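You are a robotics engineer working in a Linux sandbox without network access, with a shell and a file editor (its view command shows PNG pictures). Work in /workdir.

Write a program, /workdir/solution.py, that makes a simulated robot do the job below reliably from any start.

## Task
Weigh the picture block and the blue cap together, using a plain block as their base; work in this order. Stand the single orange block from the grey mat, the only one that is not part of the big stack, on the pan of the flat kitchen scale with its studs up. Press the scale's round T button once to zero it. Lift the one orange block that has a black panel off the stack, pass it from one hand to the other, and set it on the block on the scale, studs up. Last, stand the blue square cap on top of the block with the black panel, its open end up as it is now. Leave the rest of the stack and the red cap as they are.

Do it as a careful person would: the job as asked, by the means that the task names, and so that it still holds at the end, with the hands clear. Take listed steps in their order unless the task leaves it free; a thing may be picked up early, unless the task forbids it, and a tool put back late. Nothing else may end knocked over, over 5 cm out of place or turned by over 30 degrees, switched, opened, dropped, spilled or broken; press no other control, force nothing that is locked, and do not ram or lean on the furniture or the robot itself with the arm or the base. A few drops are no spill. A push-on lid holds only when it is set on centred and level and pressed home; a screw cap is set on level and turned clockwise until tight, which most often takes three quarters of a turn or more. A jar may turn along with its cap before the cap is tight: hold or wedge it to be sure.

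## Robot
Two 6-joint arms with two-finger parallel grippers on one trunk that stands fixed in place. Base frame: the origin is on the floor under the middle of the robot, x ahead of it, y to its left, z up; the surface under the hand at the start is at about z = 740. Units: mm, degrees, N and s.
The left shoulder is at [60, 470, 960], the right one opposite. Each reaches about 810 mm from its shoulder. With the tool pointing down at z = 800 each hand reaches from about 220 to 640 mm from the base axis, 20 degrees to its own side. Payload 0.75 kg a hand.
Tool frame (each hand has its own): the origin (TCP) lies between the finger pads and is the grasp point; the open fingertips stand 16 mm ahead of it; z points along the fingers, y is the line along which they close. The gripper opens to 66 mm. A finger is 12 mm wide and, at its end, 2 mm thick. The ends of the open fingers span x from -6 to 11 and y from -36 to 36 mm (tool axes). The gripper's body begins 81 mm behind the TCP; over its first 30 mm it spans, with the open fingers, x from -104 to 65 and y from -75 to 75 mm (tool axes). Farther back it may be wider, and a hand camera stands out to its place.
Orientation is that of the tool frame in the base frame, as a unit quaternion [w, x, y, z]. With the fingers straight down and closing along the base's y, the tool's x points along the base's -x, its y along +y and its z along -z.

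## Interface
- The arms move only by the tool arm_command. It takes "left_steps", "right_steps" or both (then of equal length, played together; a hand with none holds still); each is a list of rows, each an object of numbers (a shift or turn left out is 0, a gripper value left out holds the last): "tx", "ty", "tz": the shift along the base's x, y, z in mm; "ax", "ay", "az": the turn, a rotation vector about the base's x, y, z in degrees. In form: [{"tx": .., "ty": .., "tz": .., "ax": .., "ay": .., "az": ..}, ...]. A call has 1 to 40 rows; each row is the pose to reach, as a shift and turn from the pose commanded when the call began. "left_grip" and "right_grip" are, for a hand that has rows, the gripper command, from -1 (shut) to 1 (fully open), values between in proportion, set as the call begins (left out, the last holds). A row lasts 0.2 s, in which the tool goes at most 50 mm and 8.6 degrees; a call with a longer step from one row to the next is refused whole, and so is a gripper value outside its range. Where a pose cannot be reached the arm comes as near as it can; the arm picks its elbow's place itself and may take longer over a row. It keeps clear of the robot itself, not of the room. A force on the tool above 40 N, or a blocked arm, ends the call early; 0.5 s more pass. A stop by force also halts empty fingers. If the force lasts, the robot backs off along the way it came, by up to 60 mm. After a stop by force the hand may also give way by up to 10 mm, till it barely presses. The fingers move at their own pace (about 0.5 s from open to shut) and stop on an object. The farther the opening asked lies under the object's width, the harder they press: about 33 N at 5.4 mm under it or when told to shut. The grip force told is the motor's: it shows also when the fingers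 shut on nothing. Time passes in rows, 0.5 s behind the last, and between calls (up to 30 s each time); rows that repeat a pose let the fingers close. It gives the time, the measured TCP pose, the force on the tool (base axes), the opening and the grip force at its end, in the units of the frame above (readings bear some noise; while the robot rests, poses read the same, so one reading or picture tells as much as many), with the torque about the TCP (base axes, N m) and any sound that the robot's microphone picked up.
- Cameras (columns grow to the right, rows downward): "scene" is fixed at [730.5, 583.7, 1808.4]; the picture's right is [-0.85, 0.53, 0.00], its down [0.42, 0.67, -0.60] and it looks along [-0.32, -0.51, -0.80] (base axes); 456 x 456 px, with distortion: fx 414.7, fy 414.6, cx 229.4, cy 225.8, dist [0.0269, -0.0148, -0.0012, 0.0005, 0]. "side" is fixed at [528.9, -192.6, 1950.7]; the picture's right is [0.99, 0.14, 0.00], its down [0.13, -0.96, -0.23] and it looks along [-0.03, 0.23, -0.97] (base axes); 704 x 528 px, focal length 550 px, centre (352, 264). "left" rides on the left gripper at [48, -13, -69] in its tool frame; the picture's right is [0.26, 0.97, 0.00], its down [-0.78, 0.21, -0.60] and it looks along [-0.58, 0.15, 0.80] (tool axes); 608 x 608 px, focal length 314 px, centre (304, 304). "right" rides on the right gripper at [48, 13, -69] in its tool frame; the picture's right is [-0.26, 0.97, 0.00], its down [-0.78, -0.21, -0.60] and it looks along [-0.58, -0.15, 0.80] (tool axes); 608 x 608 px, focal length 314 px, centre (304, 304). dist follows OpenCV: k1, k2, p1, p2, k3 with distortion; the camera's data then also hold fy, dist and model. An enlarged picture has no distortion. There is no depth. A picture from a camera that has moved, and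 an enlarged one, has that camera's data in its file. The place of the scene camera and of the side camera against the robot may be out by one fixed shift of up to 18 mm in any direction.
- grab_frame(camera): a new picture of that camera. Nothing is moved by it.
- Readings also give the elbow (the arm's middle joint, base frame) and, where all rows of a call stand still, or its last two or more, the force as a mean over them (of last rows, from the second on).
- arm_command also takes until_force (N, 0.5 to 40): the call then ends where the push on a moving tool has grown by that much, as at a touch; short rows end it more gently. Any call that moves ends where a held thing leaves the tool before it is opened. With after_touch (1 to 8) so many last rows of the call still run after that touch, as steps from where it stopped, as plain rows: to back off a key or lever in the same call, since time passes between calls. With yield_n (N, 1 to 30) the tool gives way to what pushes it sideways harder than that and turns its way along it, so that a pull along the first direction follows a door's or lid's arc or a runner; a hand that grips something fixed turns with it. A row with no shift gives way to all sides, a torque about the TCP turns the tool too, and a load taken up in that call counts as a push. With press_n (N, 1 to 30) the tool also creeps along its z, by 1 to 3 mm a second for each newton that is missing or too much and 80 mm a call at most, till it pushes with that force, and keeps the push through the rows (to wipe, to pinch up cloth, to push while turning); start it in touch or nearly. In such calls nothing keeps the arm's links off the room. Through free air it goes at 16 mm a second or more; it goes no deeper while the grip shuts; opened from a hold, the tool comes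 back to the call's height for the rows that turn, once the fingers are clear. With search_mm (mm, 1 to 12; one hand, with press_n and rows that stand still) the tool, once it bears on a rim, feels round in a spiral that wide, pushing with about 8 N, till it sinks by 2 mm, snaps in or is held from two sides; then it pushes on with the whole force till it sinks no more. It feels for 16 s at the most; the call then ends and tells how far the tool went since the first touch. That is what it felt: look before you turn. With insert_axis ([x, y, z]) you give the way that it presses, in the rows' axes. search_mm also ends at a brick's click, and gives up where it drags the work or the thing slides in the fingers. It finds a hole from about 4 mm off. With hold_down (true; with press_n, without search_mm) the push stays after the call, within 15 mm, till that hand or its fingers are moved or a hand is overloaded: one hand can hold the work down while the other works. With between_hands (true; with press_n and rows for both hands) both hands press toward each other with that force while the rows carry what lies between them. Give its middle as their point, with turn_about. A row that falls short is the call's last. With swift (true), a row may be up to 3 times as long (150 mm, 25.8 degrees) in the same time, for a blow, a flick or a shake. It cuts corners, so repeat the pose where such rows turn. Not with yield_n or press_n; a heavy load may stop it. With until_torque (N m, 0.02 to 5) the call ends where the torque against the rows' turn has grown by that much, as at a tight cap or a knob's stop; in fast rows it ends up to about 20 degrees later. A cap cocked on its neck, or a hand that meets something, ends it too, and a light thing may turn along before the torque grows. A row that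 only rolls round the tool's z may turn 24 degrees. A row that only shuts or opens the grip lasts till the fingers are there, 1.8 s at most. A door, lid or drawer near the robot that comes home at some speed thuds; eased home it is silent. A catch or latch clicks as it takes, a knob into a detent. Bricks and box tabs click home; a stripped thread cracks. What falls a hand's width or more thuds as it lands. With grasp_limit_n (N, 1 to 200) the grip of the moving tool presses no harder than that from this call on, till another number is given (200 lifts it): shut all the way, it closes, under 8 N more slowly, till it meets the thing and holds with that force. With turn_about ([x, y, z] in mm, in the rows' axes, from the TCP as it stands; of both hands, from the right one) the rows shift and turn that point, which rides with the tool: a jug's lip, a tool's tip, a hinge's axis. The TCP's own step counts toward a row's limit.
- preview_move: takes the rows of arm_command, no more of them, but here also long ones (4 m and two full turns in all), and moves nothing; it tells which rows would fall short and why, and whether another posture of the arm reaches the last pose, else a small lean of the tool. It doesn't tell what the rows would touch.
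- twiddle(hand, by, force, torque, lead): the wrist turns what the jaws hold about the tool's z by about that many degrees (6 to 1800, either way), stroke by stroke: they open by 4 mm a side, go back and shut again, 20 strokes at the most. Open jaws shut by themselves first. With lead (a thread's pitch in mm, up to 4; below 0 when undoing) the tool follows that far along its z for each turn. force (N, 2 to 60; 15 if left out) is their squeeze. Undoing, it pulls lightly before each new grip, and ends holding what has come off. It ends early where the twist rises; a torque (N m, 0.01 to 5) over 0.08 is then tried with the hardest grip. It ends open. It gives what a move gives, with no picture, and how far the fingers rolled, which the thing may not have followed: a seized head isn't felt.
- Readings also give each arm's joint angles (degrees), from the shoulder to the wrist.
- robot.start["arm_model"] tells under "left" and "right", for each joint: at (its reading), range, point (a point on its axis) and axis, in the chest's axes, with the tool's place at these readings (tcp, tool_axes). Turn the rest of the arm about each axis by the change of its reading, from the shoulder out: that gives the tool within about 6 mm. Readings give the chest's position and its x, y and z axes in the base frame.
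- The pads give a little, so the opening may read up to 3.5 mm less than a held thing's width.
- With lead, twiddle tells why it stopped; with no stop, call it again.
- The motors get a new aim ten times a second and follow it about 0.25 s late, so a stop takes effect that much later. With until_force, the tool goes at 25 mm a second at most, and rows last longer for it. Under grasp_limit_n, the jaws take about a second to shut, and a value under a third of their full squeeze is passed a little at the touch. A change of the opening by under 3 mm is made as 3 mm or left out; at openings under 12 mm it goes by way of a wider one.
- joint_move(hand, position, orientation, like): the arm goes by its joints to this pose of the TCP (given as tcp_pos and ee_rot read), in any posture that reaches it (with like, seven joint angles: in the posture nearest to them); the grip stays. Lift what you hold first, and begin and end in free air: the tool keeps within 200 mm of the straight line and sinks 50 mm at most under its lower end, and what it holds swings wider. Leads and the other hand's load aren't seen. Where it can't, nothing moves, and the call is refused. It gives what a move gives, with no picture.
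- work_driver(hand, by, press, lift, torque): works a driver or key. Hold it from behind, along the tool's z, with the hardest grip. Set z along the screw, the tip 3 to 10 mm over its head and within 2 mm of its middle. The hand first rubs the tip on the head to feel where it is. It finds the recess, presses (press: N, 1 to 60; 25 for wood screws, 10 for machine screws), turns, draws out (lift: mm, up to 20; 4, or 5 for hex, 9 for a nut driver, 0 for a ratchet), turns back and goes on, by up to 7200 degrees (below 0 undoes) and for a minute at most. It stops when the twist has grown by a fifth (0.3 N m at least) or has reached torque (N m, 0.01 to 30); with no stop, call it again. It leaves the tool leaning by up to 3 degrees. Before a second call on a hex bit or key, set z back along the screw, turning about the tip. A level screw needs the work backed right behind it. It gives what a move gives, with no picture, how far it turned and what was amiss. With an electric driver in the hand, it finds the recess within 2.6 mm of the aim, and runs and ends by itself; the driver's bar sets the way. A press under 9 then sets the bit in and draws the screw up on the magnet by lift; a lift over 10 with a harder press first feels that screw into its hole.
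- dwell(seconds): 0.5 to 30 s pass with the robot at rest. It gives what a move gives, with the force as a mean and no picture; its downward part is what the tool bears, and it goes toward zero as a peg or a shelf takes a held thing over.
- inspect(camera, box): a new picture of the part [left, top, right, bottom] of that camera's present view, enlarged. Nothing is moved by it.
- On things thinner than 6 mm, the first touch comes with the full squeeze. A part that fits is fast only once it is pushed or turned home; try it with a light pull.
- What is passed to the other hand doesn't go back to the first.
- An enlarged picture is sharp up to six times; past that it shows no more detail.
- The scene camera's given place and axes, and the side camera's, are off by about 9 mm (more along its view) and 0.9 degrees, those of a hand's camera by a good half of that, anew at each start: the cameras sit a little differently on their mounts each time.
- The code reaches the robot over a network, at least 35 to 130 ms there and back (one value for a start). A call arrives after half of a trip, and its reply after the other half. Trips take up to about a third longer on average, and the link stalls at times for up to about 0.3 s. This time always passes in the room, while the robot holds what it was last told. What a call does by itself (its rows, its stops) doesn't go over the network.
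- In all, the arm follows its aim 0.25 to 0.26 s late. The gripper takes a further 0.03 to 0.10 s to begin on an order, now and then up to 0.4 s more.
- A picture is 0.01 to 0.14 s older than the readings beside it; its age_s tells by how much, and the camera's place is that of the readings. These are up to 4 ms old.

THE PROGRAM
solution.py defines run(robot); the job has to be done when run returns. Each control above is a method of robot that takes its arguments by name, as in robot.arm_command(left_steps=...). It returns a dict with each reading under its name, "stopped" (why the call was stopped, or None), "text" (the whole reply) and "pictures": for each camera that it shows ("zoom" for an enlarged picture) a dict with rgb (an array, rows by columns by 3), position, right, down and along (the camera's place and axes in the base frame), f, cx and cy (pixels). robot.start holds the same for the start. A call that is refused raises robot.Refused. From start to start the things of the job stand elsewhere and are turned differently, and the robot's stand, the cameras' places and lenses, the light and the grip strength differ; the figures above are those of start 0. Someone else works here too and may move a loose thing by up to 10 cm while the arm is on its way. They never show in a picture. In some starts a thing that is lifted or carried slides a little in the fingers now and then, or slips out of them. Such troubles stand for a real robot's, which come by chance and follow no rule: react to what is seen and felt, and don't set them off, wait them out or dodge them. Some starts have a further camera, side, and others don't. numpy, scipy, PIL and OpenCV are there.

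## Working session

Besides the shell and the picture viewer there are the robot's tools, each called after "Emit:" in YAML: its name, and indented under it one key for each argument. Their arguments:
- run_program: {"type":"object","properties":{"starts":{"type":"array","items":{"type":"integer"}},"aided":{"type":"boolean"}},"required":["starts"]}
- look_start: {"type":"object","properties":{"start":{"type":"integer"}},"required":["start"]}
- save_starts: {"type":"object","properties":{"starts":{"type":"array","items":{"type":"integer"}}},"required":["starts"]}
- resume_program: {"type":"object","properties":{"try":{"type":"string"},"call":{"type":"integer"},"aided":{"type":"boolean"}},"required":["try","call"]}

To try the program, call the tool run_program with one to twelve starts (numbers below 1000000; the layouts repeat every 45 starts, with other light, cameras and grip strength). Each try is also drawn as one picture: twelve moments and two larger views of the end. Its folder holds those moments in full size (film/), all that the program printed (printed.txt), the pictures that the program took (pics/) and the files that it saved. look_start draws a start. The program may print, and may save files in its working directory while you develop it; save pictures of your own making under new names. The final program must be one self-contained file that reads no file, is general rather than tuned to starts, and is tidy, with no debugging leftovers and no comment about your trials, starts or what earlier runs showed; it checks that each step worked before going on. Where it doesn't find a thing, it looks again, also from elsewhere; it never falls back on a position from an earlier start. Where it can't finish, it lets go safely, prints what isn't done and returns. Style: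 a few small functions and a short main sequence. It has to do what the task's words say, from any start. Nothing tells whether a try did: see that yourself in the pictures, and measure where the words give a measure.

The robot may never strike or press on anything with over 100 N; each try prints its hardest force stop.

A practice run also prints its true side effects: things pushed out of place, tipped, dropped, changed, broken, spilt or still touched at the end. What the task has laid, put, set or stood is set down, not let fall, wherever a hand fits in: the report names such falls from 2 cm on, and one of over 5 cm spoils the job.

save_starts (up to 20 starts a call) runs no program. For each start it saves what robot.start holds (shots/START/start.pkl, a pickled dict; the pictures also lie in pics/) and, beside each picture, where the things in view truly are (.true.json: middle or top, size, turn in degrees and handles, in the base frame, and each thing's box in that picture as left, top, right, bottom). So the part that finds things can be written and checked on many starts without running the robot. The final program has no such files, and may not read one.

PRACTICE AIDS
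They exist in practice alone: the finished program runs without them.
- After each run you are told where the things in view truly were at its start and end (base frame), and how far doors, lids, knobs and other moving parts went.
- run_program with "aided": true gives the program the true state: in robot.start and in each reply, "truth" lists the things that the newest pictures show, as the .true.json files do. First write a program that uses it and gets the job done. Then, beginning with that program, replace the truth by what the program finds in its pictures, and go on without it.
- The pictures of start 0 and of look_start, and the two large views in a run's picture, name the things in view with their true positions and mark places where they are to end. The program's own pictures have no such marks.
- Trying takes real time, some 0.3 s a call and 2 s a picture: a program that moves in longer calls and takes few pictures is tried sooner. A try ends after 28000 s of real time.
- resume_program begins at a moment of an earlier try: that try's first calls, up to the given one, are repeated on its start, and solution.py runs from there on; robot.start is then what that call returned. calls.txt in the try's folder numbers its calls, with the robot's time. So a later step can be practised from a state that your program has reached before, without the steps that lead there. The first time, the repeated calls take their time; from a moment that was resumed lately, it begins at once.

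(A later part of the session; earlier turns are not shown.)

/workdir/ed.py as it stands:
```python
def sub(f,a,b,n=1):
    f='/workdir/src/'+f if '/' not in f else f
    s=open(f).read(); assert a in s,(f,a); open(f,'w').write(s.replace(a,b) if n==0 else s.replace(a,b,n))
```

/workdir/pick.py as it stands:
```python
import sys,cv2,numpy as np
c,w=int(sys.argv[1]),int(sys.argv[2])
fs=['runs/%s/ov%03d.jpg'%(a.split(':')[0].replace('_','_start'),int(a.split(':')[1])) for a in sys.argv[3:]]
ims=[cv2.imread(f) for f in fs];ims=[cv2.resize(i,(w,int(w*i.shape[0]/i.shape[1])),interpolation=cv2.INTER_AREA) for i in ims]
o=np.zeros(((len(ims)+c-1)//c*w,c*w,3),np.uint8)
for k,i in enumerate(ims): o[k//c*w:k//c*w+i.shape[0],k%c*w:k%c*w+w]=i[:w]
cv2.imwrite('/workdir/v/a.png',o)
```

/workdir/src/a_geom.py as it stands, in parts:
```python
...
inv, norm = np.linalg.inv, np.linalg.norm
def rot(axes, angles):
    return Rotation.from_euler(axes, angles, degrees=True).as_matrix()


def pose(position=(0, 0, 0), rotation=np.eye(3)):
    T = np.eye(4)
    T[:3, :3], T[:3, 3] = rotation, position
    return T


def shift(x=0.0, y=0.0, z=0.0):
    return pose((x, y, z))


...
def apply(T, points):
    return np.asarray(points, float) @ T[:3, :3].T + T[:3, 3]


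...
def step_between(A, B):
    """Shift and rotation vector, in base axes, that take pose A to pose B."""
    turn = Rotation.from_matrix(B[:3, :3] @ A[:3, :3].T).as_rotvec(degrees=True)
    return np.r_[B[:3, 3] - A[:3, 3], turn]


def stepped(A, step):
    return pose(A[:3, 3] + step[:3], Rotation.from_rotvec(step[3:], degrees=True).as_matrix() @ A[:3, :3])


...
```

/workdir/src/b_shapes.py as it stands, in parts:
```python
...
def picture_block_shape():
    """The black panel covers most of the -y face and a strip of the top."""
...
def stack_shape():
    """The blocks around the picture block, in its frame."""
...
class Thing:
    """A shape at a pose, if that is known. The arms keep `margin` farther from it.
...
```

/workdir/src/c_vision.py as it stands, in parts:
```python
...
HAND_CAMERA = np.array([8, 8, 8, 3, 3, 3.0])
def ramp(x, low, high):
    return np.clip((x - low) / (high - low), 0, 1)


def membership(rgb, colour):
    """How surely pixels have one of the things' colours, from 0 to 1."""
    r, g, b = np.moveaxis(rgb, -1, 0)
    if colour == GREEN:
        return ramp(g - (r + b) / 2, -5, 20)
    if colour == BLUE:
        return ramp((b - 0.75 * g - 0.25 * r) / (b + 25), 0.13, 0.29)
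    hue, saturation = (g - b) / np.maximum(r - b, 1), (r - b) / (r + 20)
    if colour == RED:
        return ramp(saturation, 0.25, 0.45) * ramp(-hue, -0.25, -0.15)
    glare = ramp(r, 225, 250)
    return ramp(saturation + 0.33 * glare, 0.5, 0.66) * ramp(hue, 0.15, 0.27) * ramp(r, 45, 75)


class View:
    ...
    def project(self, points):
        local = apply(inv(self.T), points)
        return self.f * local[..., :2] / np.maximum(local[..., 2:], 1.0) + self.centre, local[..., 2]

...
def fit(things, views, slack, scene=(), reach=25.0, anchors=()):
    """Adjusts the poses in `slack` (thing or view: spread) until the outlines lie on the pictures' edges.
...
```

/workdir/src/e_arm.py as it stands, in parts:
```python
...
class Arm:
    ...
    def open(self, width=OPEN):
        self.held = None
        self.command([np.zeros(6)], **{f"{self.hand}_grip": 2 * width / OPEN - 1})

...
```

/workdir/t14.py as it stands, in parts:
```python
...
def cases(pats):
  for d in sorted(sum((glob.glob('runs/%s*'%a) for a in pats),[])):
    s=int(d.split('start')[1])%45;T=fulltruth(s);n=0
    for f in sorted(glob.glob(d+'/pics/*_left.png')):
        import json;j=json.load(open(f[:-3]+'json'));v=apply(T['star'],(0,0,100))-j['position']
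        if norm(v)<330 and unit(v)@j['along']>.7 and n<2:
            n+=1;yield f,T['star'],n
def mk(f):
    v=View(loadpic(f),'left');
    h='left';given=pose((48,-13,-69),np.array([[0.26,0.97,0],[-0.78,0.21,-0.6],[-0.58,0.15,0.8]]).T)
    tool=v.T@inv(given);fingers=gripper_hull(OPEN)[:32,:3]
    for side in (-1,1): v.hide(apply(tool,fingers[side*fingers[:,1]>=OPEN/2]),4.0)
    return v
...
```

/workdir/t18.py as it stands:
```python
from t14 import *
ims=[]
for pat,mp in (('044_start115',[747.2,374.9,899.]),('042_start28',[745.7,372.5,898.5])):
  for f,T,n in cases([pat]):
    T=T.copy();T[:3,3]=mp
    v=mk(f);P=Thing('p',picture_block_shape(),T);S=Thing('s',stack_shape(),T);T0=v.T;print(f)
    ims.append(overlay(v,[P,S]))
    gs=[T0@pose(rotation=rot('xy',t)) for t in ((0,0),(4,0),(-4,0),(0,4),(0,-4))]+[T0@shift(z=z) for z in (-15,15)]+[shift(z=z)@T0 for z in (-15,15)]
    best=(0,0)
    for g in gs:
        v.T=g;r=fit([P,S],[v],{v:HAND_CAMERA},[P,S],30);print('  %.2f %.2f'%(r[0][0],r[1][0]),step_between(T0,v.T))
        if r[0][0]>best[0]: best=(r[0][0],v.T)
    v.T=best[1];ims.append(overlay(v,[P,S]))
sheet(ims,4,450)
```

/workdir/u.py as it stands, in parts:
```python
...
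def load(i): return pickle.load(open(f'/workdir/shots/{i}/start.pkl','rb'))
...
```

View /workdir/v/a.png

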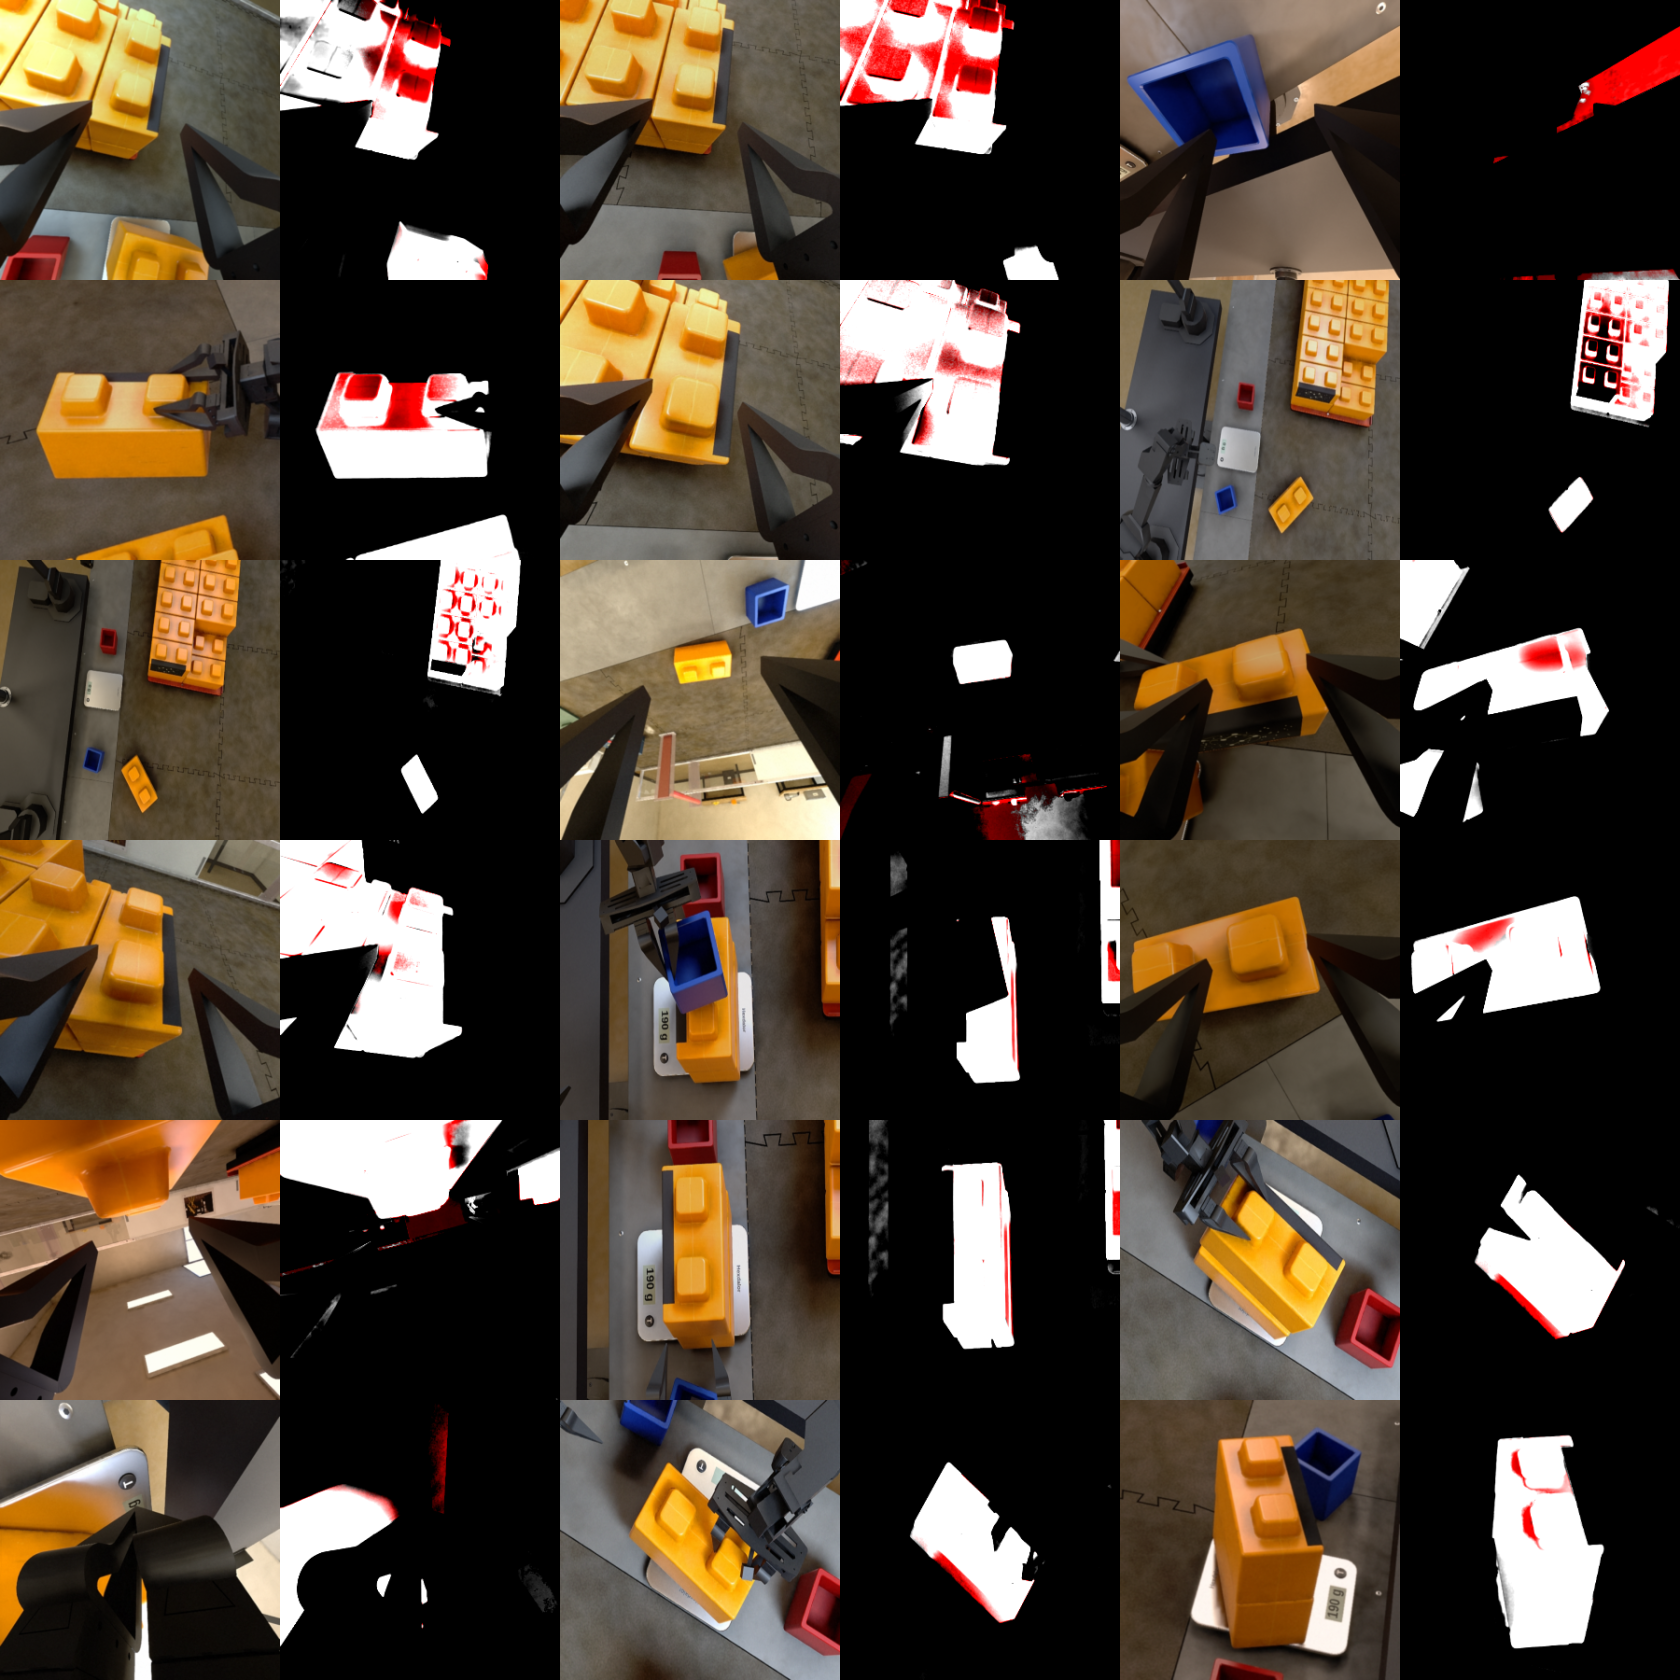

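```bash
cd /workdir && python3 - <<'E'
from ed import sub
sub('c_vision.py','glare = ramp(r, 225, 250)','glare = ramp(r, 175, 230)')
E
python3 t18.py | head -20
cat > t15.py <<'E'
from t14 import *
import dev
rng=np.random.default_rng(0);rows=[]
C=list(cases(sys.argv[2:]));k0=int(sys.argv[1])*2
for f,T,n in C[k0::4]+C[k0+1::4]:
    v=mk(f);P=Thing('p',picture_block_shape(),T);S=Thing('s',stack_shape(),T);T0=v.T
    res=[]
    for g in (T0,T0@shift(z=-12),T0@shift(z=12),T0@pose(rotation=rot('x',3)),T0@pose(rotation=rot('x',-3))):
        v.T=g;fit([P,S],[v],{v:HAND_CAMERA},[P,S],30);r=fit([P,S],[v],{v:HAND_CAMERA},[P,S],6);res.append((r[0][1]+r[1][1],v.T))
    B=max(res,key=lambda r:r[0])[1];pt=apply(T,(-45,0,112));rgb=v.rgb.copy()
    for k in range(5):
        v.rgb=rgb.copy()
        if k==4:
            v.T=B;row=int(v.project(apply(T,(40,-30,102)))[0][1]);v.rgb[:row]=v.rgb[:row].mean(2,keepdims=True)
        sc=1 if n==1 else .4
        G=stepped(B,rng.normal(size=6)*np.array([9,9,9,2.5,2.5,2.5])*sc);o=[]
        gs=[G@pose(rotation=rot('xy',t)) for t in ((0,0),(4,0),(-4,0),(0,4),(0,-4))]+[G@shift(z=z) for z in (-15,15)]
        for anch in ({}, {v:G}):
          for g in gs:
            v.T=g;r=fit([P,S],[v],{v:HAND_CAMERA},[P,S],30 if n==1 else 12,anch);st=step_between(G,v.T)
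            o.append((r[0][0],r[1][0],norm(apply(v.T@inv(B),pt)-pt),r[0][1],r[1][1],np.sum((st/HAND_CAMERA)**2)))
        rows.append((f,n,k==4,np.array(o)))
pickle.dump(rows,open('mc%s.pkl'%sys.argv[1],'wb'))
E
time (python3 t15.py 0 042 043 044 & python3 t15.py 1 042 043 044; wait)
cat > t16.py <<'E'
import pickle,numpy as np
R=pickle.load(open('mc0.pkl','rb'))+pickle.load(open('mc1.pkl','rb'))
for n in (1,2):
 for blind in (False,True):
  A=np.array([r[3] for r in R if r[1]==n and r[2]==blind]);print(n,blind,len(A))
  def old(a):
    for k in range(5):
        if a[k,0]>.75: break
    b=a[:k+1];return b[np.argmax(b[:,0]+b[:,1]-.05*(np.arange(len(b))>0)),2]
  def best(idx,w=.3,bonus=.03,p=0):
    return lambda a:a[idx][np.argmax(a[idx,0]+w*a[idx,1]-bonus*(np.arange(len(idx))>0)-p*a[idx,5]),2]
  I,J=list(range(7)),list(range(7,14))
  for name,fn in (('old',old),('now',best(I)),('now+p',best(I,p=.01)),('anch',best(J)),('anch5',best(J[:5])),('anch+p',best(J,p=.01)),('5',best(I[:5]))):
    e=np.array([fn(a) for a in A]);print('  ',name,[int((e>t).sum()) for t in (3,5,8,15)])
E
python3 t16.py
```

```text
runs/044_start115/pics/197_left.png
  1.00 0.54 [-3.8  6.2  6.5 -4.5 -0.8  0.7]
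  0.94 0.43 [-9.2  4.5  6.1 -3.8 -1.7  0.7]
  1.00 0.56 [-2.9  6.3  7.1 -4.5 -0.7  0.7]
  1.00 0.56 [-3.6  6.7  6.4 -4.7 -0.8  0.7]
  1.00 0.51 [-4.5  5.5  6.6 -4.3 -0.9  0.7]
  1.00 0.49 [-3.8  6.5  7.6 -4.5 -0.7  0.7]
  0.98 0.54 [-4.5  6.   5.3 -4.5 -1.   0.7]
  0.69 0.55 [ -0.2  -2.9 -14.9  -3.3  -0.9   0.5]
  1.00 0.51 [-2.8  6.3  8.1 -4.4 -0.6  0.6]
runs/044_start115/pics/202_left.png
  0.96 0.79 [-3.9  3.6  8.6 -2.8 -1.   0.6]
  0.96 0.79 [-4.   3.4  8.6 -2.7 -1.   0.6]
  0.96 0.79 [-3.7  3.9  8.6 -2.9 -0.9  0.6]
  0.96 0.79 [-3.9  4.5  7.9 -3.2 -1.   0.7]
  0.96 0.72 [-4.1 -4.7 11.4  1.  -1.1  0.6]
  0.96 0.79 [-3.8  3.1  9.1 -2.5 -1.   0.6]
  0.80 1.00 [ -4.3  -5.7 -13.2  -1.4  -1.1   0.6]
  0.79 1.00 [ -4.4  -5.3 -13.6  -1.6  -1.1   0.6]
  1.00 0.79 [-3.6  2.9  9.3 -2.4 -0.9  0.6]
1 False 96
   old [9, 2, 2, 2]
   now [5, 0, 0, 0]
   now+p [5, 0, 0, 0]
   anch [6, 0, 0, 0]
   anch5 [6, 0, 0, 0]
   anch+p [6, 0, 0, 0]
   5 [5, 0, 0, 0]
1 True 24
   old [20, 15, 11, 4]
   now [23, 21, 17, 7]
   now+p [20, 15, 13, 4]
   anch [21, 17, 13, 4]
   anch5 [21, 17, 13, 4]
   anch+p [21, 17, 13, 4]
   5 [19, 14, 11, 4]
2 False 96
   old [0, 0, 0, 0]
   now [1, 0, 0, 0]
   now+p [1, 0, 0, 0]
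   anch [0, 0, 0, 0]
   anch5 [1, 0, 0, 0]
   anch+p [0, 0, 0, 0]
   5 [1, 0, 0, 0]
2 True 24
   old [14, 6, 0, 0]
   now [21, 20, 19, 13]
   now+p [19, 16, 15, 10]
   anch [12, 4, 0, 0]
   anch5 [12, 4, 0, 0]
   anch+p [12, 4, 0, 0]
   5 [12, 5, 0, 0]
real	3m31.047s
user	6m47.360s
sys	0m10.155s
```

```bash
cd /workdir && awk '$2>188' runs/044_start115/calls.txt | tr '\n' ';'; grep -vE "locate|recheck" runs/044_start115/log.txt | tail -n +1 | sed -n '/^241.3 carry/,/CRASH/p' | cut -c1-250; ls runs/044_start115/film; python3 pick.py 3 520 044_115:46 044_115:47 044_115:48
```

```text
185 188.4 s arm_command;186 189.2 s arm_command;187 190.7 s arm_command;188 192.6 s arm_command;189 192.7 s grab_frame;190 194.1 s arm_command;191 194.1 s grab_frame;192 194.2 s grab_frame;193 222.4 s grab_frame;194 223.6 s arm_command;195 223.6 s grab_frame;196 223.7 s grab_frame;197 237.1 s arm_command;198 237.2 s inspect;199 237.2 s inspect;200 237.4 s grab_frame;201 239.8 s arm_command;202 239.9 s grab_frame;203 241.3 s arm_command;204 241.4 s grab_frame;205 241.4 s grab_frame;206 243.7 s inspect;207 243.7 s inspect;208 243.9 s grab_frame;209 245.8 s arm_command;210 245.8 s grab_frame;211 247.0 s arm_command;212 247.1 s grab_frame;213 247.1 s grab_frame;214 249.3 s inspect;215 249.3 s inspect;216 249.5 s grab_frame;217 251.3 s arm_command;218 251.4 s grab_frame;241.3 carry 3.87 [-27.4  22.4  81.3  33.6  15.1 157.8] [-46.1  39.   76.2 117.8 -26.2  79.7] 0.57 z [216 220 219 205 175 131  76]
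241.3 watch #49 picture block (0.87) [-7.5  4.9 -1.9  1.8  5.2  1.5] 10.25
241.3 truth picture block (696.00 192.00 1015.00) -113.00 tilt 10 | est [ 699.3  183.9 1017.4] -23.81 10.25
241.3 carry 3.24 [-27.4  22.4  81.3  33.6  15.1 157.8] [-45.5  39.1  80.6  95.7 -25.5 102.3] 0.36 z [214 212 201 180 147 103  65]
245.8 SETBACK it found no way there; nothing moved ((block (416.00 241.00 821.00) 170.00 0) (star block (695.00 164.00 1017.00) -116.00 10) (cap marker (257.00 87.00 787.00) -178.00 0) (block (740.00 383.00 860.00) -93.00 0) (block (747.00 486.00 962
247.0 STEP passing the picture block on to the plain block
247.0 carry 3.81 [-29.2  22.8  77.6  28.1  15.3 164.1] [-45.5  39.1  80.6  95.7 -25.5 102.3] 0.65 z [240 236 224 203 171 129  78]
247.0 watch #51 picture block (0.88) [-1.1  1.7 -0.3  0.7  1.1  0.3] 10.75
247.0 truth picture block (694.00 164.00 1040.00) -116.00 tilt 10 | est [ 697.2  155.2 1042.4] -26.69 10.75
247.0 carry 3.73 [-29.2  22.8  77.6  28.1  15.3 164.1] [-45.3  39.1  81.6  90.6 -25.9 107.4] 0.40 z [240 234 218 192 155 106  64]
251.3 SETBACK it found no way there; nothing moved ((block (416.00 241.00 821.00) 170.00 0) (star block (691.00 140.00 1039.00) -118.00 11) (cap marker (257.00 87.00 787.00) -178.00 0) (block (740.00 383.00 860.00) -93.00 0) (block (747.00 486.00 962
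251.3 CRASH Traceback (most recent call last):
00_0s.png
01_20s.png
02_48s.png
03_72s.png
04_89s.png
05_105s.png
06_131s.png
07_152s.png
08_172s.png
09_194s.png
10_237s.png
11_251s.png
```

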